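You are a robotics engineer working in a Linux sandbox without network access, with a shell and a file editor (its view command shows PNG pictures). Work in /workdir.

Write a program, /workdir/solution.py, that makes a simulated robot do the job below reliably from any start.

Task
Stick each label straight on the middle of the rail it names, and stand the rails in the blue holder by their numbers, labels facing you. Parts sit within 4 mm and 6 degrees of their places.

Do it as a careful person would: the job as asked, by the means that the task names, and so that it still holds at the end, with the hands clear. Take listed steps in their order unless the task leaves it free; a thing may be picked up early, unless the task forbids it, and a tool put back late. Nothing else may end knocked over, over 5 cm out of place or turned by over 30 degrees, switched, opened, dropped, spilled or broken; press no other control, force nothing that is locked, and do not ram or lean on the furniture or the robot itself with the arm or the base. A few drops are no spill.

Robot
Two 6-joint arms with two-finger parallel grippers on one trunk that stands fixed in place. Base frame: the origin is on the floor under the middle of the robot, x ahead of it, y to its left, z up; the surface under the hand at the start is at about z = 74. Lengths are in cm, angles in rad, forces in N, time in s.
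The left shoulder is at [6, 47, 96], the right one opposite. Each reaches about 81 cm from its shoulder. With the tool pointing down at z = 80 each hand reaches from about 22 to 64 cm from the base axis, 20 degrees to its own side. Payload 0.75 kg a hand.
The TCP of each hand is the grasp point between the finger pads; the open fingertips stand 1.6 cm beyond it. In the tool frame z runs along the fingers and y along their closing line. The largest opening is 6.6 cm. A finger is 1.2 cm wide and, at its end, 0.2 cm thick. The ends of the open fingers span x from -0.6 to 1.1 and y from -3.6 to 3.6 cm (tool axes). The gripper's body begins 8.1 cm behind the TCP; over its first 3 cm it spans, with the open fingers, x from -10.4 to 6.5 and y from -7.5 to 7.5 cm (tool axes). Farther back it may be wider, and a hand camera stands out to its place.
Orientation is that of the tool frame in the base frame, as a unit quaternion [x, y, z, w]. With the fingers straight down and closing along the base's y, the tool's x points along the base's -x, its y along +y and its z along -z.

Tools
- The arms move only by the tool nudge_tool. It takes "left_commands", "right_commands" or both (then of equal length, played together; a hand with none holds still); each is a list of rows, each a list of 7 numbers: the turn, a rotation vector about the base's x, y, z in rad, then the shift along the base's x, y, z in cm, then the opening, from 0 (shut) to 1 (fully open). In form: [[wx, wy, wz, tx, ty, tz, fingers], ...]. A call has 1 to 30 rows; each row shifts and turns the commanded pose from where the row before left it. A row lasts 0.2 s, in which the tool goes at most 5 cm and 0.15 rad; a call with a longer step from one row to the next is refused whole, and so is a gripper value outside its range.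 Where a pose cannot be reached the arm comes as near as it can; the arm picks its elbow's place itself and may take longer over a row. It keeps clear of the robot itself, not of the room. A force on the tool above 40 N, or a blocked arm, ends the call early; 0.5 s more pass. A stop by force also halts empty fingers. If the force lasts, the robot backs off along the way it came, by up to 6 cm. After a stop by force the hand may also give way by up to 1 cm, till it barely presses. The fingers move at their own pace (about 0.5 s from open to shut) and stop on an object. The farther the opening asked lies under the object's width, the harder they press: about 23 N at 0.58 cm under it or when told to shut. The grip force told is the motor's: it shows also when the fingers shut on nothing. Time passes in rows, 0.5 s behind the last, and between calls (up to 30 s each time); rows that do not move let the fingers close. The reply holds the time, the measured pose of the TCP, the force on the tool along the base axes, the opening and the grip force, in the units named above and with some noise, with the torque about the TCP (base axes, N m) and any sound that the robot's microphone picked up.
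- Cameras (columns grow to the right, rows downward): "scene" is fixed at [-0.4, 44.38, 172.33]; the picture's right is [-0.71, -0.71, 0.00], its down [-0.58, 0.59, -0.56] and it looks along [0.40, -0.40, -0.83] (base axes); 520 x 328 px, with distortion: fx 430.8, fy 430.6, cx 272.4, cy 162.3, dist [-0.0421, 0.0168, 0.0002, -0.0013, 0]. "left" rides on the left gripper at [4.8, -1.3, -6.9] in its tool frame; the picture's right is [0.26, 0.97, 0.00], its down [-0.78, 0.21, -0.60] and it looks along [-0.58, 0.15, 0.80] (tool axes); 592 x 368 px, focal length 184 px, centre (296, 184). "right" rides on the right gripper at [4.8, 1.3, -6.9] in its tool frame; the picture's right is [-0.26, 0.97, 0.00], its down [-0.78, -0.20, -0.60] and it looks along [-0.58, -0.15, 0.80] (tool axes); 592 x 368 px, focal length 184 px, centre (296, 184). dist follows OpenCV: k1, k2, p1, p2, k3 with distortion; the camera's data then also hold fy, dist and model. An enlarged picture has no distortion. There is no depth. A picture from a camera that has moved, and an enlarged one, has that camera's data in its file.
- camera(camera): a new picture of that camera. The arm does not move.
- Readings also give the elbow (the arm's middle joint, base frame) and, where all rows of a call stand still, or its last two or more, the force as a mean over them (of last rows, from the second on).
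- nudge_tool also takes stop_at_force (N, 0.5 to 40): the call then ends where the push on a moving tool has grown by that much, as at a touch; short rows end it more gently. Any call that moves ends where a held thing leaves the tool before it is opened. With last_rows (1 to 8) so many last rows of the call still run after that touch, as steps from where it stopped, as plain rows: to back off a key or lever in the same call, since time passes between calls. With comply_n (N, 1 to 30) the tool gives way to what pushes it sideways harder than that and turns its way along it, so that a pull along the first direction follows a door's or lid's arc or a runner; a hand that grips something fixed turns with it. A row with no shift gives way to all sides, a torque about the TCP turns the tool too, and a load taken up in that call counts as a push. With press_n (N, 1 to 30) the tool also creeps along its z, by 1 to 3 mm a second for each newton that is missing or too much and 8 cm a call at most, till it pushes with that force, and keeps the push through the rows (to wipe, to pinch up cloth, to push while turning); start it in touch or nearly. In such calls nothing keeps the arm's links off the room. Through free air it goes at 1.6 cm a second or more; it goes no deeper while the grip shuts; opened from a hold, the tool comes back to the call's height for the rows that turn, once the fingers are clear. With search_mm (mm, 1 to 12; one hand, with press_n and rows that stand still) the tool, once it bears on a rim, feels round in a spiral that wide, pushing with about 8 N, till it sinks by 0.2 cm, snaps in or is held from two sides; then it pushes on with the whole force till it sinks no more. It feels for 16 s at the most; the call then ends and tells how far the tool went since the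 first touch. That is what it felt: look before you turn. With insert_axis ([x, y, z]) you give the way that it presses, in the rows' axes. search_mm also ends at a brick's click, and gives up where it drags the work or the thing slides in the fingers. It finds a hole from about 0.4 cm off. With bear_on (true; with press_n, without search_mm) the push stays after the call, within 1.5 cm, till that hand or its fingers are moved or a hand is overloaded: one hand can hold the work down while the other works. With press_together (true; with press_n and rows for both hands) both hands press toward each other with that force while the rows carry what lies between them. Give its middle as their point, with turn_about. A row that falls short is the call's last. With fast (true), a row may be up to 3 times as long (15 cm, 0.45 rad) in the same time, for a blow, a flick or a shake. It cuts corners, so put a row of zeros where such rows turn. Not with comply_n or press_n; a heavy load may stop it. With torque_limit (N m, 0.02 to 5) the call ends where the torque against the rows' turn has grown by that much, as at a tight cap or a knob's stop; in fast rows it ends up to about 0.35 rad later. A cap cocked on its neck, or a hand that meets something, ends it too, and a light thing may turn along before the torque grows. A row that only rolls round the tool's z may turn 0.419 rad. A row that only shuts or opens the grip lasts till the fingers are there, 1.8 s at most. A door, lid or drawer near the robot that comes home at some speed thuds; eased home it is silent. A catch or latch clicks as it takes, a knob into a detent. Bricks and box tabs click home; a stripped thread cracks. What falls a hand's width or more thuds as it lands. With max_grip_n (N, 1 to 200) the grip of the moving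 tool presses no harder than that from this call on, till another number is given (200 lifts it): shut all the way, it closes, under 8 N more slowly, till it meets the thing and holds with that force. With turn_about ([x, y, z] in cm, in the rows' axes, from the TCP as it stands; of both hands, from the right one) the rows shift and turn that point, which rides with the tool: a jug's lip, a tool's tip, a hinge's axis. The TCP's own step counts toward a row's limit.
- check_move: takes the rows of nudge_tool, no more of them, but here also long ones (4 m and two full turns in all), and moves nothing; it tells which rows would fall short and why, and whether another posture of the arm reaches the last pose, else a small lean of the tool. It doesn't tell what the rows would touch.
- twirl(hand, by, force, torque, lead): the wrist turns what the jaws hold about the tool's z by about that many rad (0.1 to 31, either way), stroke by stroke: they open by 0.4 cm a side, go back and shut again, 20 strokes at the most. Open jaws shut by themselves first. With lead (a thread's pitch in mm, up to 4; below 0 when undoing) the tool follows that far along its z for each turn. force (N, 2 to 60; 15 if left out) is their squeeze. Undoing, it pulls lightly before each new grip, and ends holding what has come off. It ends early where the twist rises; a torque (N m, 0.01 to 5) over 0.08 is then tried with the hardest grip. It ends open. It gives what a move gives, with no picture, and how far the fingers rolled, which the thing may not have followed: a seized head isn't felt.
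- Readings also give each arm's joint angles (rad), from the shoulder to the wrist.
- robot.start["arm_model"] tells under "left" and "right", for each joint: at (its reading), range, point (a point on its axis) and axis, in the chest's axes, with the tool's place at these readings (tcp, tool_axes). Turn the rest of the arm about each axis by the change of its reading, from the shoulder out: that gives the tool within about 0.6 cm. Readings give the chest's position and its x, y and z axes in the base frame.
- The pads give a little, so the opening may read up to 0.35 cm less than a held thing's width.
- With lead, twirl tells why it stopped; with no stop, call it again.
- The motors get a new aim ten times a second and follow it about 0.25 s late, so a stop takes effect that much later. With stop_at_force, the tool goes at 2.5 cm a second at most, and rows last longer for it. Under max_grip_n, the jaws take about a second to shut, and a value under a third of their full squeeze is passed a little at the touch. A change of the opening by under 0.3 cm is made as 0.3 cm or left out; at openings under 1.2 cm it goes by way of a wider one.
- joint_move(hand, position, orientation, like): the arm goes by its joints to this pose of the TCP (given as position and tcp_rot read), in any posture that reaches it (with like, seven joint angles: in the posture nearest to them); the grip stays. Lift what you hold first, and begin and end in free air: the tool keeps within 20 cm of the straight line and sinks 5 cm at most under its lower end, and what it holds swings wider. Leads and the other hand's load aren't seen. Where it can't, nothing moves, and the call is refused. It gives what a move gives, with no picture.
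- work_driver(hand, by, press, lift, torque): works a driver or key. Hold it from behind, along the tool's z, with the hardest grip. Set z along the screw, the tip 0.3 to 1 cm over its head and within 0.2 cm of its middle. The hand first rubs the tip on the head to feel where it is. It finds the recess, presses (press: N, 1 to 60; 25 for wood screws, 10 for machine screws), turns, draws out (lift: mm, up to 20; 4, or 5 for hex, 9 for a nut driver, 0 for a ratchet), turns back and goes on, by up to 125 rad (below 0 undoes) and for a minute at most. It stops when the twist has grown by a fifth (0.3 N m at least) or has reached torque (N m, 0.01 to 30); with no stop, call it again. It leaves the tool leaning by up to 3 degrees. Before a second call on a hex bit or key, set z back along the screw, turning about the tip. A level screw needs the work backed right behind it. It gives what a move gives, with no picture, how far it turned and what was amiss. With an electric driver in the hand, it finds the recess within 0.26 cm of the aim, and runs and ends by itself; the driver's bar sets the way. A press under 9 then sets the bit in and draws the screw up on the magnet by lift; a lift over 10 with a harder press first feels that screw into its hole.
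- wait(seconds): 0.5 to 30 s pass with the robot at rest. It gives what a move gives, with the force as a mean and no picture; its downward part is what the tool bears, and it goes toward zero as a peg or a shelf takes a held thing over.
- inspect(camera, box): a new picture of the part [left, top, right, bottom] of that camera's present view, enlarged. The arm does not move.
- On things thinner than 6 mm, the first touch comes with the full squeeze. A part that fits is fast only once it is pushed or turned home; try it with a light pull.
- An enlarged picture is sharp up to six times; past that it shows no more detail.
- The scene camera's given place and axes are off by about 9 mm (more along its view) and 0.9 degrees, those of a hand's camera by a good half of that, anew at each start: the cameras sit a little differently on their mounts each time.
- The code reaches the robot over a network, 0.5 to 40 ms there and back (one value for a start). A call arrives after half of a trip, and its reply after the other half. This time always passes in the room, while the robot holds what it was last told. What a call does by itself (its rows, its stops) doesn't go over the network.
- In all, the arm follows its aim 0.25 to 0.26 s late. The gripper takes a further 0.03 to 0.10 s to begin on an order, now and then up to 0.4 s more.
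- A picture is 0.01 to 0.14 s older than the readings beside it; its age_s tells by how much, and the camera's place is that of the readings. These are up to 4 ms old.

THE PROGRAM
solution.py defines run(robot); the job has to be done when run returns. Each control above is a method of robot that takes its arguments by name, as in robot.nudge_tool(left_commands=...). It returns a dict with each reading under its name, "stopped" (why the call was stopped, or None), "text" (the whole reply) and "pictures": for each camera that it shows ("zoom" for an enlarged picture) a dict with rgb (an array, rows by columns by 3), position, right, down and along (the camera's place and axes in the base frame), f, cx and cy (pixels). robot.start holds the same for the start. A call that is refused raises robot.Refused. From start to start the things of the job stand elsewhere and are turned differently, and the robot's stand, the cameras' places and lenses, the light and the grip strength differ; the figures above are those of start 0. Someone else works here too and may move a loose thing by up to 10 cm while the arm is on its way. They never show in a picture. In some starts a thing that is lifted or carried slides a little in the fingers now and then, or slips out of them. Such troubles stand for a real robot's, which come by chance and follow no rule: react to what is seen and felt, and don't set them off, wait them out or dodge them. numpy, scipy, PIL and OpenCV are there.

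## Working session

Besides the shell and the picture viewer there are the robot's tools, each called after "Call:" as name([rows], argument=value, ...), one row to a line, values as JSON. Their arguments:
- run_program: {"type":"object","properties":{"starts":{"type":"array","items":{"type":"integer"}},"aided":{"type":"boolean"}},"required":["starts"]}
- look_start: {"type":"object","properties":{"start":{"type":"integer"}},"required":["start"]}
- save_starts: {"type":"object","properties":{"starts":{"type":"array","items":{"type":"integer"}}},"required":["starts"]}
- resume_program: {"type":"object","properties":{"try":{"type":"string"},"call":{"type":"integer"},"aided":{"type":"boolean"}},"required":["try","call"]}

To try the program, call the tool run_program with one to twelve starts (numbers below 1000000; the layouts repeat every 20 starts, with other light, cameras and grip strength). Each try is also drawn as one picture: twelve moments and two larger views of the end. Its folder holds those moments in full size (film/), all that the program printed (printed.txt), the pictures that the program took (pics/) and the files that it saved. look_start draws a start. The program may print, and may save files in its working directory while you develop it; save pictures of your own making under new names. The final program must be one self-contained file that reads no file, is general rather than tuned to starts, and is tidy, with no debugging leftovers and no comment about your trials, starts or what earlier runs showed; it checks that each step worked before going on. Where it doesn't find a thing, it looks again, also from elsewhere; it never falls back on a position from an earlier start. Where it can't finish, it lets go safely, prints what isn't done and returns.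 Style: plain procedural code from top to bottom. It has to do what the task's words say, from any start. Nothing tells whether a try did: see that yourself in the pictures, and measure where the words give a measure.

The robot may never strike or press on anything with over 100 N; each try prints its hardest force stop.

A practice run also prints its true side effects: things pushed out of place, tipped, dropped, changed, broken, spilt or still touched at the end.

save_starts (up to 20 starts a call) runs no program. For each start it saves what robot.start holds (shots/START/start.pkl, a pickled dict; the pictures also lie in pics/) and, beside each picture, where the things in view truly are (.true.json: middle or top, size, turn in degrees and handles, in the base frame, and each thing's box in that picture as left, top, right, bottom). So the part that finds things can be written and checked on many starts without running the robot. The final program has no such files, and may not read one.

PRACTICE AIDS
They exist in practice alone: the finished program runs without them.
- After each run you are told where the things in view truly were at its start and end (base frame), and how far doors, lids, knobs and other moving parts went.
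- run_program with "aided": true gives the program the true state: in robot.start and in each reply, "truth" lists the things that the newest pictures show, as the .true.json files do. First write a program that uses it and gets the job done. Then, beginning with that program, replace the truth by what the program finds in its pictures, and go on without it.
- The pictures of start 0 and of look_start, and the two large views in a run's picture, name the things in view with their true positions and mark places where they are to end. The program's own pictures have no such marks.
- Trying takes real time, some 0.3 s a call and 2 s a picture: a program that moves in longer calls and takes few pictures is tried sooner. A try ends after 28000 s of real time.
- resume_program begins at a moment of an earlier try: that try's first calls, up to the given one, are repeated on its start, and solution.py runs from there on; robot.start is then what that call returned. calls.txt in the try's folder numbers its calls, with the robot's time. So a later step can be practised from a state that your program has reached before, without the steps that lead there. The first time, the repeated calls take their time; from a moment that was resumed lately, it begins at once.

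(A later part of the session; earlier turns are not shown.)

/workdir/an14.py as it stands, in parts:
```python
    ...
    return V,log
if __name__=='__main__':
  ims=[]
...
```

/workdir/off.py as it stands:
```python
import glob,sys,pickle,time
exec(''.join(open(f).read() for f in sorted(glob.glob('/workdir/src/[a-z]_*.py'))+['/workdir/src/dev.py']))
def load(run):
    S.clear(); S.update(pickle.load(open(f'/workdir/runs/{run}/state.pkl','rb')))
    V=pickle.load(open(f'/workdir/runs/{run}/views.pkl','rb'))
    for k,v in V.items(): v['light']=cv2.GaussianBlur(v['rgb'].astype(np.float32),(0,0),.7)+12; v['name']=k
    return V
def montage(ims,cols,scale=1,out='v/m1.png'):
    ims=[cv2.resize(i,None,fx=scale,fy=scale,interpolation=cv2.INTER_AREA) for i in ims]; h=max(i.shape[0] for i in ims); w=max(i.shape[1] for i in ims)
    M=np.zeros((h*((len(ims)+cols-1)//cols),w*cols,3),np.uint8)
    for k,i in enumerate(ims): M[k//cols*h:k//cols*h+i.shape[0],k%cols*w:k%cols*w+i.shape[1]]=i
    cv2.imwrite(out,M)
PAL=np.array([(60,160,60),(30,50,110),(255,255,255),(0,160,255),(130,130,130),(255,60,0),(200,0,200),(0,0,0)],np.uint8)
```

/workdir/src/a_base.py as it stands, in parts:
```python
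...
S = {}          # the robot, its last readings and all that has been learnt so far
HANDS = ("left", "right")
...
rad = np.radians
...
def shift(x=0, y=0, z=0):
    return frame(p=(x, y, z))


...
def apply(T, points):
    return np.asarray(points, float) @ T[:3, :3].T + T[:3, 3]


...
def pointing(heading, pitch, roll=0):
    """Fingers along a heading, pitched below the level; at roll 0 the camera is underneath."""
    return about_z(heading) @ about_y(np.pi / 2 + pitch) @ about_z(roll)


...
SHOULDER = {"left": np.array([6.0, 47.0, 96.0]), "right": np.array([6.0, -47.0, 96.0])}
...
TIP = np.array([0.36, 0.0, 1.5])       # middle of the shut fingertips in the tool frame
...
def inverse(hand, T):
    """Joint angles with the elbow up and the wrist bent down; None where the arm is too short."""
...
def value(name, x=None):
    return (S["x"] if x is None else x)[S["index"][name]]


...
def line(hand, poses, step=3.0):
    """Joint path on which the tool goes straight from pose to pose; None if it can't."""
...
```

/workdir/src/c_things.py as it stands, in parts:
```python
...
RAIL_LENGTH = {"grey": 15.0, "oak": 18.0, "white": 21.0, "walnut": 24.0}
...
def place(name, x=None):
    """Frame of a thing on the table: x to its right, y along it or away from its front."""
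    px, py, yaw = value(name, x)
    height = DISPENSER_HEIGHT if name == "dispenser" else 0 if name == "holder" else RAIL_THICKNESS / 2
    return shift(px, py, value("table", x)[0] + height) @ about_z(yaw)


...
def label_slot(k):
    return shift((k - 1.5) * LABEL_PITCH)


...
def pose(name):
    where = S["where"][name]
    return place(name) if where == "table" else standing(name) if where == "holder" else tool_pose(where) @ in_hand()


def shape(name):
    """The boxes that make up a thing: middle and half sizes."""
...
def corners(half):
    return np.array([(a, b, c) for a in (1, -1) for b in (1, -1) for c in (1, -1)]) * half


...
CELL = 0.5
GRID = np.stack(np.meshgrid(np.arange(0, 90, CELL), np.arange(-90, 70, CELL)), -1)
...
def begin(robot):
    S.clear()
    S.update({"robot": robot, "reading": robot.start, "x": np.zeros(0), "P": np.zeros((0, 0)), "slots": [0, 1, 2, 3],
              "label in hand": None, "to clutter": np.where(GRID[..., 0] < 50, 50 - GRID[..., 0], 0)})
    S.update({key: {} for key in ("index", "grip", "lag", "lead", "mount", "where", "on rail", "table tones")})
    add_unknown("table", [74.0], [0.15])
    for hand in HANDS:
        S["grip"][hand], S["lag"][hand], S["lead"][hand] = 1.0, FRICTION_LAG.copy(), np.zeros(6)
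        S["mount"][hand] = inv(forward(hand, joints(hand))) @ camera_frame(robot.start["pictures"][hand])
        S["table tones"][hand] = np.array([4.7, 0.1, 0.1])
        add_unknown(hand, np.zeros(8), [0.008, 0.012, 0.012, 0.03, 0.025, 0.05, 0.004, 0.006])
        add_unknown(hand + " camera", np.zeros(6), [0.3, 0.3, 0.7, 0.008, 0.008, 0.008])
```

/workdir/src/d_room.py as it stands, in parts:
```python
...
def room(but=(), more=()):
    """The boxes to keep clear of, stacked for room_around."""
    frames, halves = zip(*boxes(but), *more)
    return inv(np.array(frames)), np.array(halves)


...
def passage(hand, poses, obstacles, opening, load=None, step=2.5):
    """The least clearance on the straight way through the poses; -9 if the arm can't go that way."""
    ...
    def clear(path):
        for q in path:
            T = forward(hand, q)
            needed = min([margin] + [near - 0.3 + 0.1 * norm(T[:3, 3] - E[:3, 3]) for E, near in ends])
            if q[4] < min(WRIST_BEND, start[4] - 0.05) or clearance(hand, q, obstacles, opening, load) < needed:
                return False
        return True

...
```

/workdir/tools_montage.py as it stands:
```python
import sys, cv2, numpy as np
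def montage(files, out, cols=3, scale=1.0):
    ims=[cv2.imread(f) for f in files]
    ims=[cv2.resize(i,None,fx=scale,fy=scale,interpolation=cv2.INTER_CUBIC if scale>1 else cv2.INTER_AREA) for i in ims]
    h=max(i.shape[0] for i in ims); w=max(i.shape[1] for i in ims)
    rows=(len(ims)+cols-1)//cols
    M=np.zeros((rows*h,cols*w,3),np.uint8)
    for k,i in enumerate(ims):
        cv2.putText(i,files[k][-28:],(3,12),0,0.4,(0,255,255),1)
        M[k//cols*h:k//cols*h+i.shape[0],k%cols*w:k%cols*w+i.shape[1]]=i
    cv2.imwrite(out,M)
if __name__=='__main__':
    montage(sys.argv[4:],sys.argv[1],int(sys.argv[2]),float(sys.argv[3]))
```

View /workdir/start0/pics/000_scene.png

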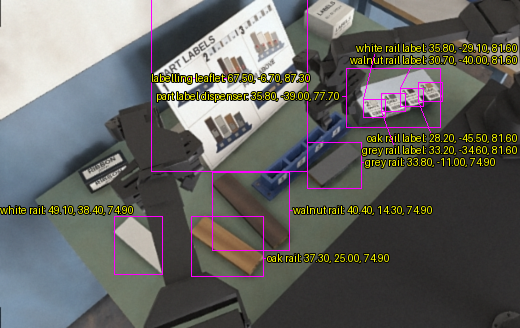

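```bash
cd /workdir && ls runs | tail -30; ls runs/020_start37 runs/020_start37/film; cat runs/020_start37/printed.txt | head -60; ls runs/015*; cat src_old/dev.py | head -120
```

```text
009_start15
010_start15
011_start15
012_start15
013_start15
014_start0
015_start17
016_start17
017_start20
017_start21
017_start22
017_start23
017_start24
017_start25
017_start26
017_start27
017_start28
017_start29
018_start30
018_start31
018_start32
018_start33
018_start34
018_start35
018_start36
018_start37
018_start38
018_start39
019_start26
020_start37
runs/020_start37:
001.jpg
002.jpg
003.jpg
004.jpg
005.jpg
006.jpg
007.jpg
008.jpg
009.jpg
010.jpg
011.jpg
012.jpg
013.jpg
014.jpg
015.jpg
016.jpg
017.jpg
018.jpg
019.jpg
020.jpg
021.jpg
022.jpg
023.jpg
024.jpg
025.jpg
026.jpg
027.jpg
028.jpg
029.jpg
030.jpg
031.jpg
032.jpg
calls.txt
film
film.png
notes.txt
pics
printed.txt
solution.py
state.pkl
views.pkl

runs/020_start37/film:
00_0s.png
01_15s.png
02_29s.png
03_36s.png
04_49s.png
05_61s.png
06_75s.png
07_91s.png
08_105s.png
09_115s.png
10_129s.png
11_139s.png
[93s #21] [[0.6, 1.2, 0.1, 1.0], [0.0, 2.6, 1.5, 1.4], [1.9, 2.8, 3.4, 0.3], [2.7, 0.2, 2.6, 1.9]] [[-0.3, -0.8, -0.6, 0.0], [0.0, 0.1, -0.2, -1.2], [-2.0, -0.8, -0.3, -0.3], [-0.1, -0.4, -1.0, -0.7]] {'white': 2, 'grey': 4, 'walnut': 1, 'oak': 3}
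[93s #21] grey [('right', 65), ('right', 55), ('right', 75), ('right', 85)]
[93s #21] right 0.6981317007977318
[104s #22] True
[108s #23] True
[110s #23] shut [ 34.77 -27.43  76.29] [-4.0, -2.2, 5.4] gap 5.43 33.3  
[110s #24] True [ 0.001  0.046  0.338 -0.019  0.003  0.008]
[115s #25] True [-0.005 -0.11   0.21  -0.028  0.001  0.023]
[115s #25]   truth grey rail ([33.2, -13.1, 83.2], 42.0, 88, [75.6, 90.9])
[122s #26] True [-0.016 -0.163  0.202 -0.033 -0.     0.026] True [-0.027  6.606 -0.109  0.001 -0.003  0.005]
[123s #26] h 1.5 [ 45.55 -33.59  93.92] [0.9, 0.4, 2.8] gap 5.43 32.9  
[123s #26]   truth grey rail ([47.0, -33.8, 87.9], 90.0, 91, [80.4, 95.4])
[123s #27] True [-0.023 -0.141  0.208 -0.032 -0.003  0.027] True [-0.042  5.45  -0.014  0.003  0.001  0.001]
[127s #27] h 0.6 [ 45.5  -33.55  92.99] [-0.4, 0.0, -5.7] gap 5.43 33.5  
[127s #27]   truth grey rail ([46.9, -33.8, 86.9], 90.0, 90, [79.4, 94.4])
[127s #28] True [-0.026 -0.149  0.205 -0.032 -0.004  0.027] True [-0.08   4.502  0.045 -0.001  0.003  0.002]
[129s #28] h -0.6 [ 45.47 -33.75  91.9 ] [1.2, 1.0, 2.6] gap 5.43 32.7  
[129s #28]   truth grey rail ([46.9, -34.0, 85.9], 90.0, 91, [78.4, 93.4])
[129s #29] True [-0.029 -0.151  0.202 -0.031 -0.004  0.027] True [0.119 3.413 0.045 0.002 0.002 0.002]
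[131s #29] h -2 [ 45.59 -33.69  90.6 ] [0.3, 0.3, 2.4] gap 5.43 32.4  
[131s #29]   truth grey rail ([47.0, -33.9, 84.5], 90.0, 90, [77.0, 92.1])
[131s #30] True [-0.03  -0.153  0.243 -0.039 -0.003  0.027] True [ 0.077  2.111 -0.064 -0.    -0.004  0.003]
[133s #30] h -3.5 [ 45.44 -33.55  89.01] [0.9, 1.4, 1.3] gap 5.43 33.1  
[133s #30]   truth grey rail ([46.9, -33.7, 82.9], 90.0, 91, [75.4, 90.5])
[133s #31] True [-0.029 -0.142  0.253 -0.039 -0.004  0.028] True [-0.124  0.527  0.077  0.002  0.002 -0.003]
[135s #31] h -4.1 [ 45.45 -33.6   88.38] [-3.4, -1.6, 1.9] gap 5.43 32.9  
[135s #31]   truth grey rail ([46.9, -33.9, 82.3], 90.0, 91, [74.8, 89.8])
[138s #32]   truth grey rail ([47.0, -33.8, 82.3], 90.0, 90, [74.8, 89.8])
[138s #32] [ 47.034 -33.422  82.191]
[138s #32] walnut [('right', 65), ('right', 55), ('right', 75), ('right', 85)]
[138s #32] no plan
c0.png
c1.png
c2.png
c3.png
calls.txt
e0.png
e0s.png
f0.png
f0s.png
f1.png
f1s.png
f2.png
f2s.png
f3.png
f3s.png
f4.png
f4s.png
film
film.png
g1.png
g1s.png
g2.png
g2s.png
g3.png
g3s.png
h.png
hs.png
pics
printed.txt
solution.py
state.pkl
views.pkl


# ---- development helpers
import pickle
np.set_printoptions(precision=3,suppress=True,linewidth=170)
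def proj(pic,P):
    d=np.atleast_2d(P)-pic['position']; z=d@pic['along']
    return np.stack([pic['f']*(d@pic['right'])/z+pic['cx'],pic['f']*(d@pic['down'])/z+pic['cy']],-1)
VIEWS={}
def keep(n,v,model=None,found=None):
    im=v['rgb'][...,::-1].copy()
    if model is not None:
        for j,u in enumerate(pixels(v,apply(found['pose'],model[:,:3]))):
            col=(0,255,0) if found['good'][j] else (0,0,255) if found['seen'][j] else (255,0,0)
            if np.abs(u).max()<3000: cv2.circle(im,tuple(int(x) for x in u*16),12,col,-1,cv2.LINE_AA,4)
    cv2.imwrite(n+'.png',im); VIEWS[n]={k:a for k,a in v.items() if k not in('light',)}; VIEWS[n]['x']=S['x'].copy()
    return v
def zoom_scene(n,P,half=28):
    if 'scenepic' not in S: S['scenepic']=S['robot'].camera(camera='scene')['pictures']['scene']
    u,v=proj(S['scenepic'],P)[0]; r=S['robot'].inspect(camera='scene',box=[int(b) for b in [max(0,u-half*1.58),max(0,v-half),min(520,u+half*1.58),min(328,v+half)]])
    keep(n,r['pictures']['zoom']); return r
def truth(name,r=None):
    for t in (r or S['reading']).get('truth',[]):
        if t['name']==name: return t
def show(n,h='right'):
    r=S['reading']; print(n,r['time'],tool_pose(h)[:3,3],r[h+'_ft_force'],'gap',r[h+'_finger_gap'],r[h+'_grip_force'],joints(h),r['stopped'] or '',{k:v for k,v in r.items() if 'sound' in k or 'short' in k or 'heard' in k} or '')
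def dump():
    pickle.dump({k:v for k,v in S.items() if k not in('robot','reading')},open('state.pkl','wb')); pickle.dump(VIEWS,open('views.pkl','wb'))
def restore(robot,path):
    S.clear(); S.update(pickle.load(open(f'/workdir/runs/{path}/state.pkl','rb'))); S['robot']=robot; S['reading']=robot.start
    if 'right_position' not in robot.start: S['reading']=robot.wait(seconds=.5)
def swing(h,T,within=.3):
    q=joints_for(h,T); follow(h,[q]); settle(h,q,within)
def calib_aided(robot,h='right'):
    c=np.array([truth(n+' rail label',robot.start)['centre'] for n in('white','grey','walnut','oak')]); yaw=rad(truth('oak rail label',robot.start)['yaw'])
    m=c.mean(0); add_unknown('dispenser',[m[0],m[1],yaw],[.5,.5,.02]); M=dispenser_model(range(4))
    for k,(hd,pt,ro,d) in enumerate(((0,95,0,14),(35,70,0,14),(-35,75,90,14),(10,75,90,9))):
        R=pointing(yaw+np.pi/2+rad(hd),rad(pt),rad(ro)); T=shift(*m)@R@shift(-2,0,-d)
        swing(h,T,1)
        if k<2:
            set_grip(h,(6.6,3.5)[k]); print('fingers',measure_fingers(look(h,[148,92,444,276])),value(h+' camera'))
        v=look(h); f=measure_thing(v,'dispenser',M); keep(f'c{k}',v,M,f); print(f['ok'],f['count'],f['share'].round(2),np.degrees(value(h)),value('dispenser')-[m[0],m[1],yaw],value('table'))
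def lower_tip(k,y,z,pitch,g=None,x=0,head=0):
    g=gap('right') if g is None else g
    return place('dispenser')@label_slot(k)@shift(x,y,z)@pointing(np.pi/2+rad(head),rad(pitch),np.pi/2)@shift(*-(TIP-[0,g/2,0]))
def both(n,P=None):
    keep(n,look('right',[196,90,376,202])); zoom_scene(n+'s',apply(tool_pose('right'),TIP) if P is None else P,20)
def pick_simple(k,h='right'):
    set_grip(h,2.6); swing(h,lower_tip(k,-4.5,4,65))
    v=look(h); M=dispenser_model(range(k,4)); f=measure_thing(v,'dispenser',M); print(f['ok'],f['count'])
    slide(h,lower_tip(k,-3.8,-.5,65)); slide(h,lower_tip(k,-2.75,-.5,65)); slide(h,lower_tip(k,-2.65,.3,65))
    play(h,[[0]*6+[g/6.6] for g in(2.2,1.8,1.4,1.,.5,0)]); set_grip(h,0)
    slide(h,*[lower_tip(k,y,z,65) for y,z in[(-1.2,2),(-.5,3.5),(.3,5.),(0,9)]],within=None)
def tr(name,ref):
    r=S['robot'].wait(seconds=.5); t=truth(name+' rail label',r); b=truth(ref+' rail',r)
    if t and b:
        B=shift(*b['centre'])@about_z(rad(b['yaw'])); print('   label on rail',apply(inv(B),t['centre']).round(2),t['yaw']-b['yaw'],t['tilt'],t['foot_top_z'],'rail',b['centre'],b['yaw'])
def on_rail(name,y,z,pitch,x=0):
    return place(name)@shift(x,y,z+.9)@pointing(np.pi/2,rad(pitch),np.pi/2)@shift(*-TIP)
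def rear(name,y,z,pitch,g,x=0):
    return place(name)@shift(x,y,z+.9)@pointing(np.pi/2,rad(pitch),np.pi/2)@shift(*-(TIP-[0,g/2,0]))
def at(name='grey',lab='white',h='right'):
    g=gap(h); B=inv(place(name))@tool_pose(h)
    print('rear',apply(B,TIP-[0,g/2,0]).round(2)-[0,0,.9],'front',apply(B,TIP+[0,g/2,0]).round(2)-[0,0,.9],S['reading'][h+'_ft_force'],g,S['reading']['stopped'] or ''); tr(lab,name)
def prep(robot,k=0,flip=0):
    h='right'; calib_aided(robot); pick_simple(k)
    t=truth('grey rail',robot.start); add_unknown('grey',[*t['centre'][:2],rad(t['yaw']+flip)],[1,1,.05])
    for k,T in enumerate((on_rail('grey',-6,12,60),on_rail('grey',-.3,6,50))):
        swing(h,T); v=look(h); M=rail_model('grey',apply(inv(place('grey')),camera_pose(v)[:3,3])); f=measure_thing(v,'grey',M)
    slide(h,on_rail('grey',-.28,4.4,50))
    slide(h,on_rail('grey',-.5,3.3,50),on_rail('grey',-1.0,2.3,50)); at()
    slide(h,on_rail('grey',-1.3,1.6,50),on_rail('grey',-1.8,.9,50),within=None); at()
```

```bash
cd /workdir && sed -n '/^def run/,$p' runs/015_start17/solution.py; cat runs/015_start17/printed.txt; python3 tools_montage.py v/m1.png 4 0.62 $(for n in e0 e0s f0 f0s f2 f2s f4 f4s g1 g1s g3 g3s h hs; do echo runs/015_start17/$n.png; done)
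```

```text
def run(robot):
    begin(robot); h='right'
    try:
        prep(robot)
        both('e0')
        for k,(g,p,y,z) in enumerate(((.8,55,-1.9,.6),(1.6,70,-2.0,.4),(2.4,85,-2.1,.35),(2.4,100,-2.1,.5),(2.4,100,-2.1,.1))):
            S['grip'][h]=g/6.6; slide(h,rear('grey',y,z,p,g),within=None); at(); both(f'f{k}')
        for k,g in enumerate((3.2,4,5)):
            set_grip(h,g); at(); both(f'g{k+1}')
        slide(h,shift(z=4)@tool_pose(h),within=None); at(); both('h',place('grey')[:3,3])
    finally: dump()
fingers True [ 0.027 -0.062  0.714  0.     0.001 -0.003]
True 402 0.96 [-0.271  0.308  0.12   1.837 -0.627  0.786  0.01   0.002] [0.064 0.358 0.006] [74.026]
fingers True [ 0.018 -0.056  0.712  0.001  0.002 -0.003]
True 390 0.95 [-0.353  0.528 -0.276  2.175 -0.443  0.647  0.124  0.063] [0.152 0.45  0.006] [74.022]
True 299 0.97 [-0.366  0.498 -0.21   2.205 -0.447  0.562  0.119  0.06 ] [0.135 0.472 0.006] [74.013]
True 281 0.98 [-0.374  0.486 -0.177  2.21  -0.522  0.516  0.112  0.04 ] [0.165 0.468 0.007] [74.005]
True 256
rear [ 0.   -1.03  2.32] front [ 0.   -1.01  2.34] [1.9, 0.5, -0.2] 0.03 
   label on rail [-0.18  1.    2.4 ] 0.0 28 [75.8, 78.9] rail [34.4, -21.7, 74.9] 1.0
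rear [ 0.03 -1.8   0.78] front [ 0.03 -1.78  0.8 ] [1.1, 0.6, 4.0] 0.03 
   label on rail [-0.09  0.8   1.7 ] 0.0 0 [75.8, 77.4] rail [34.4, -22.1, 74.9] 1.0
rear [-0.18 -2.04  0.29] front [-0.18 -1.34  0.78] [-0.7, -0.5, -4.6] 0.86 
   label on rail [-0.1  0.6  1.5] 1.0 3 [75.8, 77.0] rail [34.2, -21.9, 74.9] 0.0
rear [-0.   -2.14  0.25] front [ 0.   -0.67  0.79] [-0.4, 0.2, -4.9] 1.56 
   label on rail [-0.08  0.7   1.5 ] 0.0 0 [75.8, 77.1] rail [34.5, -21.9, 74.9] 2.0
rear [-0.02 -2.09  0.48] front [-0.03  0.26  0.69] [-4.3, -3.7, 0.5] 2.36 
   label on rail [-0.18  0.71  1.6 ] 0.0 0 [75.8, 77.2] rail [34.4, -21.8, 74.9] 2.0
rear [-0.   -2.25  0.5 ] front [-0.01  0.07  0.08] [-3.7, -4.6, 1.6] 2.36 
   label on rail [-0.07  0.8   1.7 ] 0.0 0 [75.8, 77.3] rail [34.4, -21.8, 74.9] 2.0
rear [ 0.06 -2.2   0.31] front [ 0.05  0.06 -0.11] [-3.7, -3.4, 8.4] 2.3 
   label on rail [-0.08  0.7   1.6 ] 0.0 0 [75.8, 77.2] rail [34.4, -21.6, 74.9] 2.0
rear [ 0.18 -2.64  0.41] front [ 0.16  0.4  -0.15] [-2.7, -3.9, 14.1] 3.09 
   label on rail [-0.09  0.4   0.9 ] 0.0 0 [75.8, 75.9] rail [34.5, -21.3, 74.9] 2.0
rear [ 0.28 -3.07  0.55] front [ 0.27  0.73 -0.14] [-3.2, -4.4, 14.6] 3.87 
   label on rail [-0.09  0.5   0.9 ] 1.0 0 [75.8, 75.9] rail [34.6, -21.0, 74.9] 1.0
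rear [ 0.38 -3.55  0.7 ] front [ 0.37  1.21 -0.15] [-3.3, -3.8, 15.7] 4.84 
   label on rail [-0.09  0.5   0.9 ] 1.0 0 [75.8, 75.9] rail [34.7, -20.5, 74.9] 1.0
rear [ 0.2  -3.45  4.12] front [0.19 1.44 3.21] [0.8, 0.7, -3.9] 4.98 
   label on rail [-0.09  0.5   0.9 ] 1.0 0 [75.8, 75.9] rail [34.7, -20.5, 74.9] 1.0
```

View /workdir/v/m1.png

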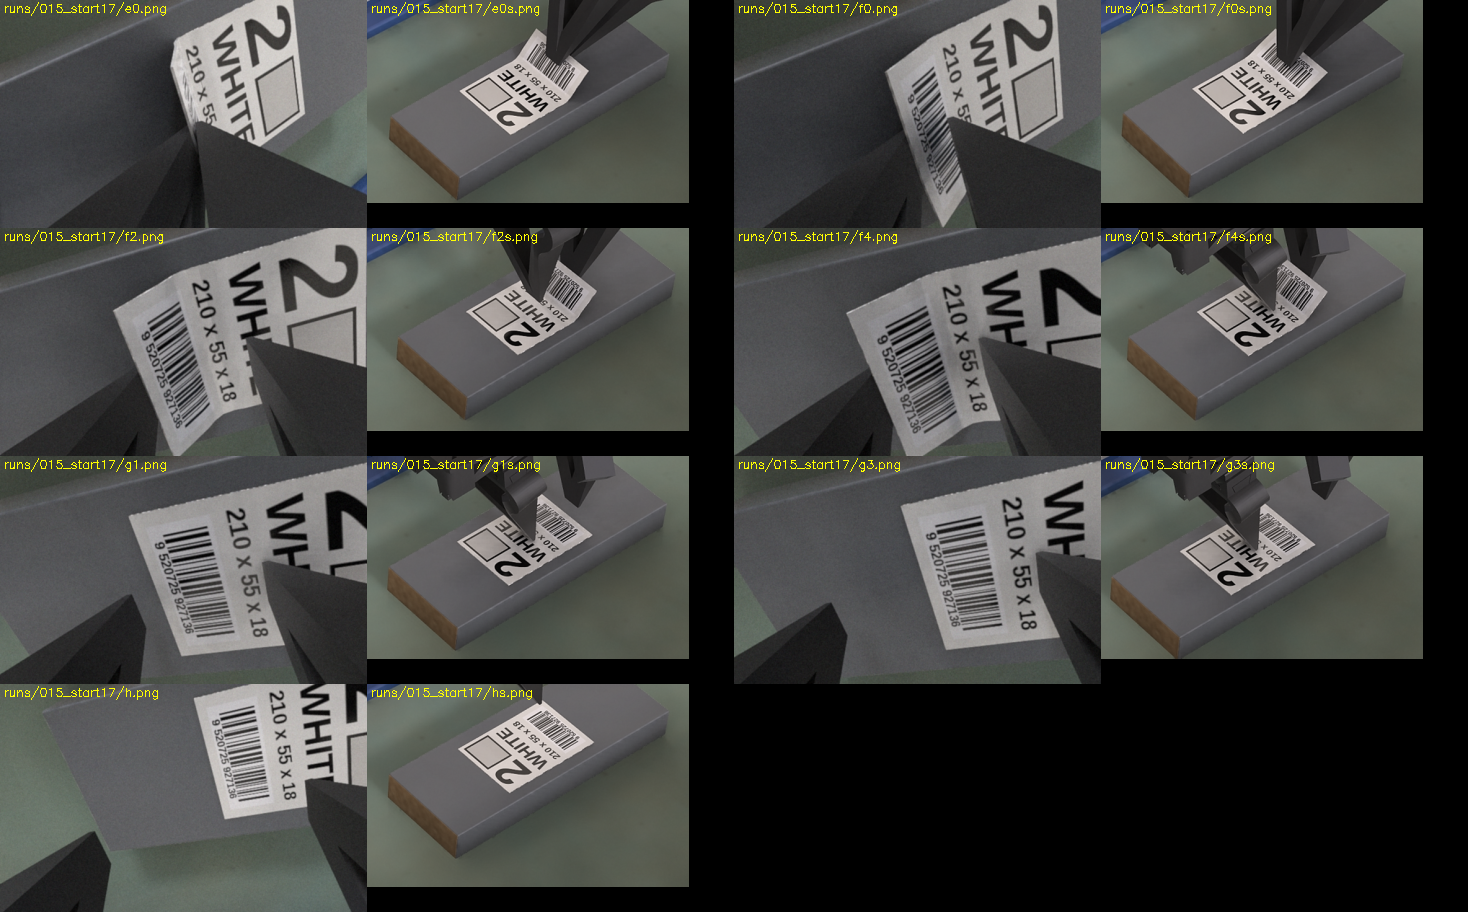

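```bash
cd /workdir && cat an14.py; cat > an16.py <<'E'
from off import *
def loadsv(n):
    S.clear(); S.update(pickle.load(open(f'v/sv{n}.pkl','rb')))
    green=cv2.morphologyEx(np.uint8(S['green']>0),cv2.MORPH_OPEN,np.ones((5,5)))
    _, parts, sizes, _ = cv2.connectedComponentsWithStats(green)
    top = np.zeros_like(green)
    cv2.fillConvexPoly(top, cv2.convexHull(cv2.findNonZero(np.uint8(parts == 1 + sizes[1:, 4].argmax()))), 1)
    clutter = top * (1 - green) * (S['other']>0)
    clutter = cv2.morphologyEx(np.uint8(clutter), cv2.MORPH_OPEN, np.ones((9, 9)))
    S["to rim"], S["to clutter"] = (cv2.distanceTransform(m, cv2.DIST_L2, 5) * CELL for m in (top, 1 - clutter))
    S['number']={'walnut':1,'white':2,'oak':3,'grey':4}; S['slot']={'white':0,'grey':1,'walnut':2,'oak':3}; S['label in hand']=None
def plan_img(extra=(),z=4):
    im=np.zeros((GRID.shape[0],GRID.shape[1],3),np.uint8); im[S['to rim']>0]=(60,120,60); im[S['to clutter']==0]=(200,0,200)
    im=cv2.resize(im,None,fx=2,fy=2,interpolation=cv2.INTER_NEAREST)
    px=lambda P:np.int32((np.atleast_2d(P)[:,:2]-GRID[0,0])*4)
    col=dict(grey=(130,130,130),oak=(0,160,255),white=(255,255,255),walnut=(30,50,110),holder=(255,60,0),dispenser=(200,255,255))
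    cv2.line(im,tuple(px([18,-60])[0]),tuple(px([18,60])[0]),(0,0,0),1)
    for h in HANDS: cv2.circle(im,tuple(px(SHOULDER[h])[0]),8,(0,0,255),-1)
    for n in S['where']:
        for B,half in shape(n): cv2.fillConvexPoly(im,cv2.convexHull(px(apply(pose(n)@B,corners(half)))),col[n])
    for n,T in extra:
        cv2.polylines(im,[cv2.convexHull(px(apply(T,corners(shape(n)[0][1]))))],True,col[n],1); cv2.circle(im,tuple(px(apply(T,(0,RAIL_LENGTH[n]/2-2,0)))[0]),3,col[n],-1)
    return np.ascontiguousarray(im[100:,:300].transpose(1,0,2)[::-1,::-1])
if __name__=='__main__':
    ims=[]
    for n in range(20,40):
        loadsv(n); im=plan_img(); cv2.putText(im,str(n-20),(5,20),0,.7,(0,255,255),2); ims.append(im)
        out=[]
        for k in range(4):
            s=''
            for p in (50,55,60,65,70,75):
                f=lambda y,z,g: place('dispenser')@label_slot(k)@shift(0,y,z)@pointing(np.pi/2,rad(p),np.pi/2)@shift(*-(TIP-[0,g/2,0]))
                c=min(passage('right',[f(-4.5,4,2.6),f(-3.8,-.5,2.6),f(-2.75,-.5,2.6)],room(),2.6),passage('right',[f(-2.65,.3,0),f(-.5,3.5,0),f(0,9,0)],room(),0))
                s+='#' if c>.6 else '+' if c>0 else '-' if c>-9 else '.'
            out.append(s)
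        print(n-20,place('dispenser')[:2,3].round(0),np.degrees(value('dispenser')[2]).round(0),*out)
    montage(ims,4,.75)
E
python3 an16.py
```

```text
from off import *
GV=[]
def survey(run,verbose=False):
    GV.clear()
    V=load(run); S.update({'where':{},'on rail':{},'slots':[0,1,2,3],'table tones':{h:np.array([4.7,.1,.1]) for h in HANDS}}); log=[]
    for h in ('right','left'):
        for k,v in V.items():
            if not k.startswith(h): continue
            if 'z' in k[-2:]: measure_fingers(v); continue
            v['hidden']=finger_mask(v); s=''; GV.append(v)
            for n in sorted(['dispenser','holder',*RAIL_LENGTH],key=lambda n:n not in S['where']):
                if n in S['where'] and refine(v,n): s+=n[0] if n!='white' else 'i'
                elif discover(v,n): s+=(n[0] if n!='white' else 'i').upper()
            log.append(s or '-')
    return V,log
if __name__=='__main__':
  ims=[]
  for run in sorted(glob.glob('runs/01[78]_start*')):
    t0=time.time(); V,log=survey(run[5:]); TR=S['TR']; err=[]
    for n in RAIL_LENGTH:
        t=TR[n+' rail']; err.append(n[:3]+(' %.1f %.0f'%(norm(value(n)[:2]-t['centre'][:2]),np.degrees(wrap(2*(value(n)[2]-rad(t['yaw'])))/2)) if n in S['where'] else ' MISSING'))
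    g=np.zeros(GRID.shape[:2]); o=g.copy()
    for v in GV: p=from_above(v,0,()); g+=p==0; o+=(p!=0)&(p!=7)
    ims.append(np.uint8(np.dstack([o*40,g*60,o*60]).clip(0,255)).transpose(1,0,2)[::-1,::-1].copy())
    S['green'],S['other']=g,o; pickle.dump(dict(S),open(f'v/sv{run[-2:]}.pkl','wb'))
    m=np.mean([TR[n+' rail label']['centre'] for n in RAIL_LENGTH],0)
    print(run[-2:],' '.join(log),'|',*err,'disp %.1f'%norm(value('dispenser')[:2]-m[:2]) if 'dispenser' in S['where'] else 'NO DISP',(value('holder')*[1,1,57.3]).round(0) if 'holder' in S['where'] else 'NO HOLDER','%.0fs'%(time.time()-t0))
  montage(ims,5,1)
0 [ 31. -37.] -115.0 ##.... #..... #....+ ....++
1 [ 26. -51.] -116.0 #....+ ....++ ....-+ .-----
2 [ 45. -58.] -83.0 ....++ ###+++ ###+++ ###+++
3 [ 34. -44.] -68.0 ....++ ....++ ###+++ ###+++
4 [ 31. -47.] -96.0 ....++ ....++ .....+ ##..++
5 [ 29. -44.] -83.0 ....++ ....++ ....++ ###+++
6 [ 29. -49.] -85.0 ....++ ....++ ###+++ ###+++
7 [ 47. -60.] -87.0 ....++ #.#+++ ###+++ ###+++
8 [ 36. -49.] -84.0 .....+ .....+ #...++ ###+++
9 [ 28. -56.] -107.0 ...+++ ....++ ++..++ -+#+++
10 [ 31. -45.] -103.0 #....+ ....++ ....++ ....++
11 [ 29. -56.] -56.0 ----++ +##+++ ###+++ ###+++
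12 [ 46. -47.] -104.0 ...+++ ..#+++ ....++ ....++
13 [ 49. -51.] -70.0 ###+++ ###+++ ###+++ ###+++
14 [ 39. -42.] -71.0 ....++ ....++ ###+++ ###+++
15 [ 53. -43.] -85.0 ...+++ ...+++ ...+++ ..#+++
16 [ 33. -43.] -82.0 ....++ .....+ .....+ ###+++
17 [ 44. -58.] -107.0 ...+++ ...+++ ...+++ ...+++
18 [ 43. -53.] -98.0 ...+++ ....++ ....++ ...+++
19 [ 37. -55.] -65.0 ###+++ ###+++ ###+++ ###+++
```

View /workdir/v/m1.png

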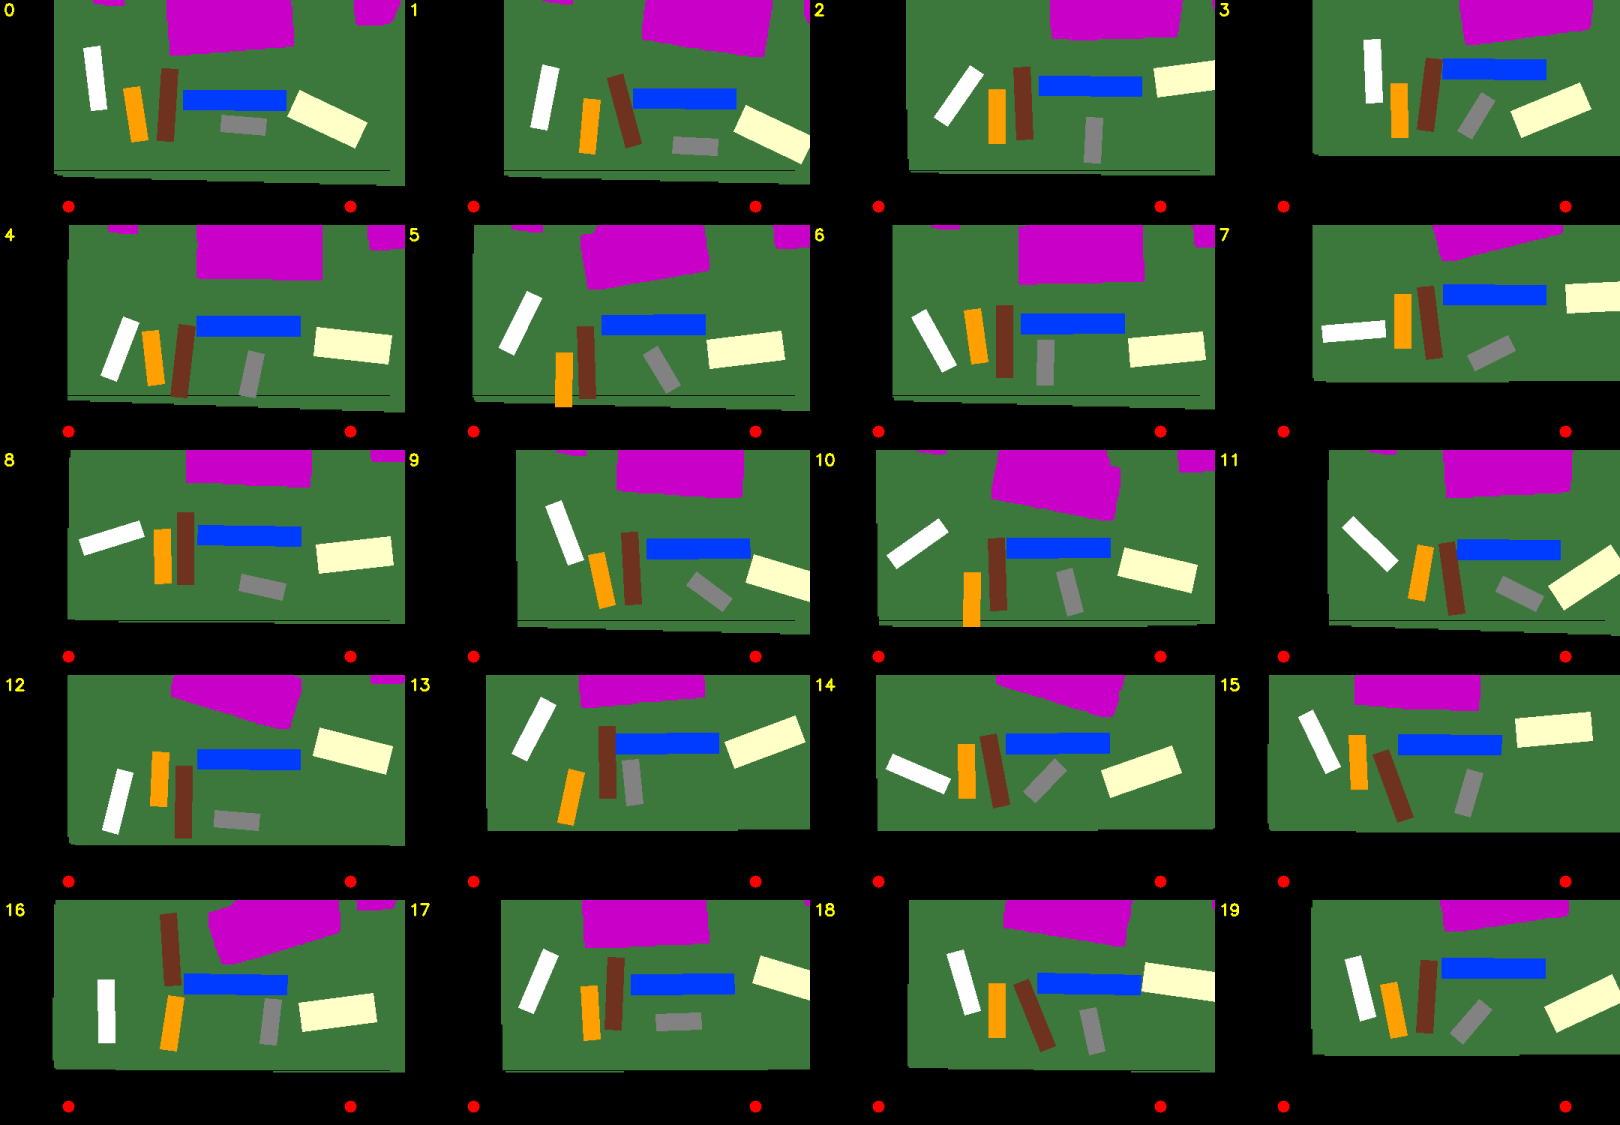

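```bash
cd /workdir && cat > an17.py <<'E'
from an16 import *
for n in (20,21,24,29,31,32,35,37):
    loadsv(n)
    for k in (0,3):
      for p in (45,55,65,75):
        f=lambda y,z,g: place('dispenser')@label_slot(k)@shift(0,y,z)@pointing(np.pi/2,rad(p),np.pi/2)@shift(*-(TIP-[0,g/2,0]))
        print(n-20,k,p,*[None if (q:=inverse('right',T)) is None else q.round(2) for T in (f(-3.8,-.5,2.6),f(0,9,0))])
E
python3 an17.py
```

```text
0 0 45 [ 1.1   0.26  2.37 -1.14  0.89 -2.25] [ 1.    0.01  2.3  -0.99  0.99 -2.64]
0 0 55 [ 0.99  0.19  2.35 -0.97  0.76 -2.5 ] [ 0.9  -0.04  2.25 -0.77  0.93 -2.9 ]
0 0 65 [ 0.88  0.15  2.32 -0.71  0.68 -2.83] [ 0.79 -0.05  2.19 -0.52  0.92  3.11]
0 0 75 [ 0.76  0.15  2.27 -0.4   0.66  3.08] [ 0.69 -0.03  2.12 -0.29  0.96  2.85]
0 3 45 [ 1.04 -0.09  3.   -1.43  0.79 -1.9 ] [ 0.77 -0.65  2.85 -1.    0.9  -2.87]
0 3 55 [ 0.76 -0.27  2.96 -1.27  0.59 -2.38] [ 0.55 -0.67  2.76 -0.72  0.82  3.  ]
0 3 65 [ 0.51 -0.32  2.89 -0.88  0.46 -2.99] [ 0.36 -0.62  2.66 -0.42  0.82  2.61]
0 3 75 [ 0.31 -0.29  2.8  -0.4   0.47  2.66] [ 0.21 -0.53  2.57 -0.2   0.9   2.32]
1 0 45 [ 0.97 -0.01  2.87 -1.44  0.78 -1.97] [ 0.77 -0.46  2.75 -1.06  0.87 -2.77]
1 0 55 [ 0.77 -0.14  2.84 -1.26  0.6  -2.37] [ 0.6  -0.49  2.67 -0.77  0.8   3.13]
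1 0 65 [ 0.57 -0.19  2.77 -0.89  0.48 -2.91] [ 0.44 -0.46  2.57 -0.47  0.81  2.75]
1 0 75 [ 0.4  -0.17  2.69 -0.43  0.49  2.79] [ 0.31 -0.4   2.48 -0.23  0.88  2.45]
1 3 45 [-1.56 -0.25  3.17  1.8   0.71 -1.27] [-1.16 -0.93  2.94  0.85  0.66  0.3 ]
1 3 55 [-1.15 -0.47  3.09  1.48  0.38 -0.51] [-0.95 -0.84  2.83  0.47  0.66  0.77]
1 3 65 [-0.92 -0.46  2.98  0.71  0.3   0.45] [-0.82 -0.73  2.72  0.23  0.75  1.07]
1 3 75 [-0.79 -0.37  2.86  0.22  0.41  1.04] [-0.73 -0.6   2.61  0.09  0.88  1.23]
4 0 45 [ 0.94 -0.04  2.91 -1.79  0.68 -1.96] [ 0.77 -0.47  2.75 -1.15  0.64 -2.95]
4 0 55 [ 0.76 -0.15  2.84 -1.5   0.46 -2.44] [ 0.64 -0.47  2.64 -0.73  0.62  2.85]
4 0 65 [ 0.61 -0.17  2.74 -0.9   0.36  3.11] [ 0.52 -0.41  2.53 -0.4   0.7   2.47]
4 0 75 [ 0.49 -0.13  2.64 -0.35  0.44  2.48] [ 0.43 -0.33  2.42 -0.18  0.84  2.21]
4 3 45 [-0.93 -0.13  3.03  2.1   0.64 -1.27] [-0.74 -0.62  2.83  1.07  0.5   0.08]
4 3 55 [-0.74 -0.25  2.94  1.73  0.35 -0.71] [-0.62 -0.58  2.71  0.58  0.54  0.63]
4 3 65 [-0.6  -0.26  2.83  0.84  0.27  0.3 ] [-0.53 -0.5   2.59  0.28  0.67  0.97]
4 3 75 [-0.5  -0.2   2.71  0.26  0.4   0.95] [-0.45 -0.4   2.47  0.12  0.83  1.16]
9 0 45 [ 0.58 -0.14  3.05 -2.06  0.66 -1.85] [ 0.37 -0.67  2.86 -1.04  0.53  3.05]
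9 0 55 [ 0.36 -0.28  2.96 -1.72  0.36 -2.43] [ 0.23 -0.62  2.74 -0.57  0.56  2.52]
9 0 65 [ 0.21 -0.28  2.86 -0.86  0.27  2.87] [ 0.13 -0.54  2.62 -0.28  0.68  2.18]
9 0 75 [ 0.1  -0.22  2.74 -0.26  0.4   2.2 ] [ 0.05 -0.44  2.5  -0.12  0.83  1.99]
9 3 45 [-1.42 -0.04  2.91  1.73  0.7  -1.19] [-1.24 -0.48  2.76  1.13  0.68 -0.23]
9 3 55 [-1.23 -0.15  2.85  1.47  0.48 -0.72] [-1.09 -0.48  2.66  0.75  0.65  0.24]
9 3 65 [-1.07 -0.18  2.76  0.92  0.38 -0.03] [-0.97 -0.43  2.55  0.41  0.72  0.63]
9 3 75 [-0.94 -0.14  2.66  0.37  0.44  0.61] [-0.86 -0.35  2.44  0.19  0.84  0.89]
11 0 45 [-1.32 -0.04  2.92  1.02  0.9  -1.24] [-1.09 -0.59  2.82  0.86  1.19 -0.56]
11 0 55 [-1.08 -0.23  2.92  0.96  0.77 -0.9 ] [-0.85 -0.67  2.76  0.7   1.08 -0.22]
11 0 65 [-0.8  -0.34  2.9   0.76  0.64 -0.45] [-0.6  -0.68  2.69  0.48  1.01  0.15]
11 0 75 [-0.53 -0.35  2.85  0.44  0.58  0.09] [-0.37 -0.63  2.62  0.25  1.01  0.49]
11 3 45 [-1.12  0.3   2.29  1.    0.99 -0.9 ] [-1.03  0.05  2.24  0.91  1.11 -0.58]
11 3 55 [-1.02  0.22  2.3   0.86  0.86 -0.69] [-0.93 -0.01  2.21  0.73  1.04 -0.36]
11 3 65 [-0.91  0.18  2.28  0.66  0.76 -0.43] [-0.82 -0.03  2.17  0.52  1.   -0.12]
11 3 75 [-0.79  0.16  2.26  0.4   0.72 -0.11] [-0.71 -0.03  2.12  0.3   1.01  0.12]
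12 0 45 [ 0.5   0.25  2.39 -1.81  0.52 -2.29] [ 0.43  0.05  2.25 -1.22  0.5  -3.02]
12 0 55 [ 0.43  0.23  2.3  -1.27  0.39 -2.88] [ 0.38  0.06  2.13 -0.7   0.55  2.73]
12 0 65 [ 0.37  0.24  2.18 -0.63  0.43  2.73] [ 0.32  0.1   2.   -0.36  0.7   2.38]
12 0 75 [ 0.31  0.29  2.06 -0.25  0.59  2.32] [ 0.27  0.17  1.86 -0.17  0.89  2.18]
12 3 45 [-0.21  0.11  2.65 -3.07  0.41 -1.61] [-0.21 -0.15  2.48 -0.91  0.03  2.51]
12 3 55 [-0.21  0.08  2.54 -2.9   0.09 -1.78] [-0.22 -0.12  2.35 -0.06  0.3   1.66]
12 3 65 [-0.22  0.1   2.41 -0.07  0.2   1.67] [-0.22 -0.06  2.21 -0.02  0.56  1.62]
12 3 75 [-0.22  0.15  2.27 -0.02  0.46  1.61] [-0.23  0.02  2.06 -0.01  0.8   1.6 ]
15 0 45 [ 0.37  0.29  2.31 -2.41  0.3  -2.08] [ 0.34  0.12  2.14 -1.04  0.21  2.78]
15 0 55 [ 0.34  0.29  2.19 -1.12  0.16  2.9 ] [ 0.32  0.15  2.   -0.34  0.41  2.08]
15 0 65 [ 0.32  0.32  2.05 -0.28  0.36  2.04] [ 0.3   0.21  1.85 -0.15  0.66  1.88]
15 0 75 [ 0.3   0.38  1.9  -0.09  0.61  1.85] [ 0.28  0.29  1.68 -0.06  0.92  1.8 ]
15 3 45 [-0.24  0.3   2.29  2.3   0.31 -0.99] [-0.21  0.13  2.13  1.06  0.24  0.3 ]
15 3 55 [-0.21  0.3   2.17  1.12  0.19  0.21] [-0.19  0.16  1.99  0.39  0.43  0.99]
15 3 65 [-0.18  0.33  2.04  0.31  0.37  1.03] [-0.17  0.22  1.83  0.17  0.67  1.21]
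15 3 75 [-0.16  0.39  1.88  0.11  0.62  1.24] [-0.15  0.3   1.66  0.07  0.92  1.3 ]
17 0 45 [ 0.1   0.17  2.53 -2.38  0.41 -2.  ] [ 0.06 -0.06  2.37 -1.29  0.26  3.11]
17 0 55 [ 0.06  0.14  2.42 -1.61  0.2  -2.81] [ 0.03 -0.03  2.24 -0.5   0.39  2.3 ]
17 0 65 [ 0.02  0.16  2.3  -0.47  0.29  2.31] [-0.01  0.02  2.1  -0.21  0.61  2.01]
17 0 75 [-0.01  0.22  2.16 -0.15  0.52  1.97] [-0.03  0.1   1.95 -0.09  0.84  1.88]
17 3 45 [-0.68  0.17  2.54  2.41  0.41 -1.16] [-0.64 -0.06  2.38  1.29  0.25  0.04]
17 3 55 [-0.64  0.14  2.43  1.63  0.19 -0.35] [-0.6  -0.04  2.25  0.48  0.39  0.87]
17 3 65 [-0.6   0.16  2.3   0.46  0.29  0.85] [-0.57  0.02  2.1   0.2   0.61  1.15]
17 3 75 [-0.57  0.21  2.16  0.14  0.52  1.19] [-0.55  0.09  1.95  0.09  0.84  1.27]
```

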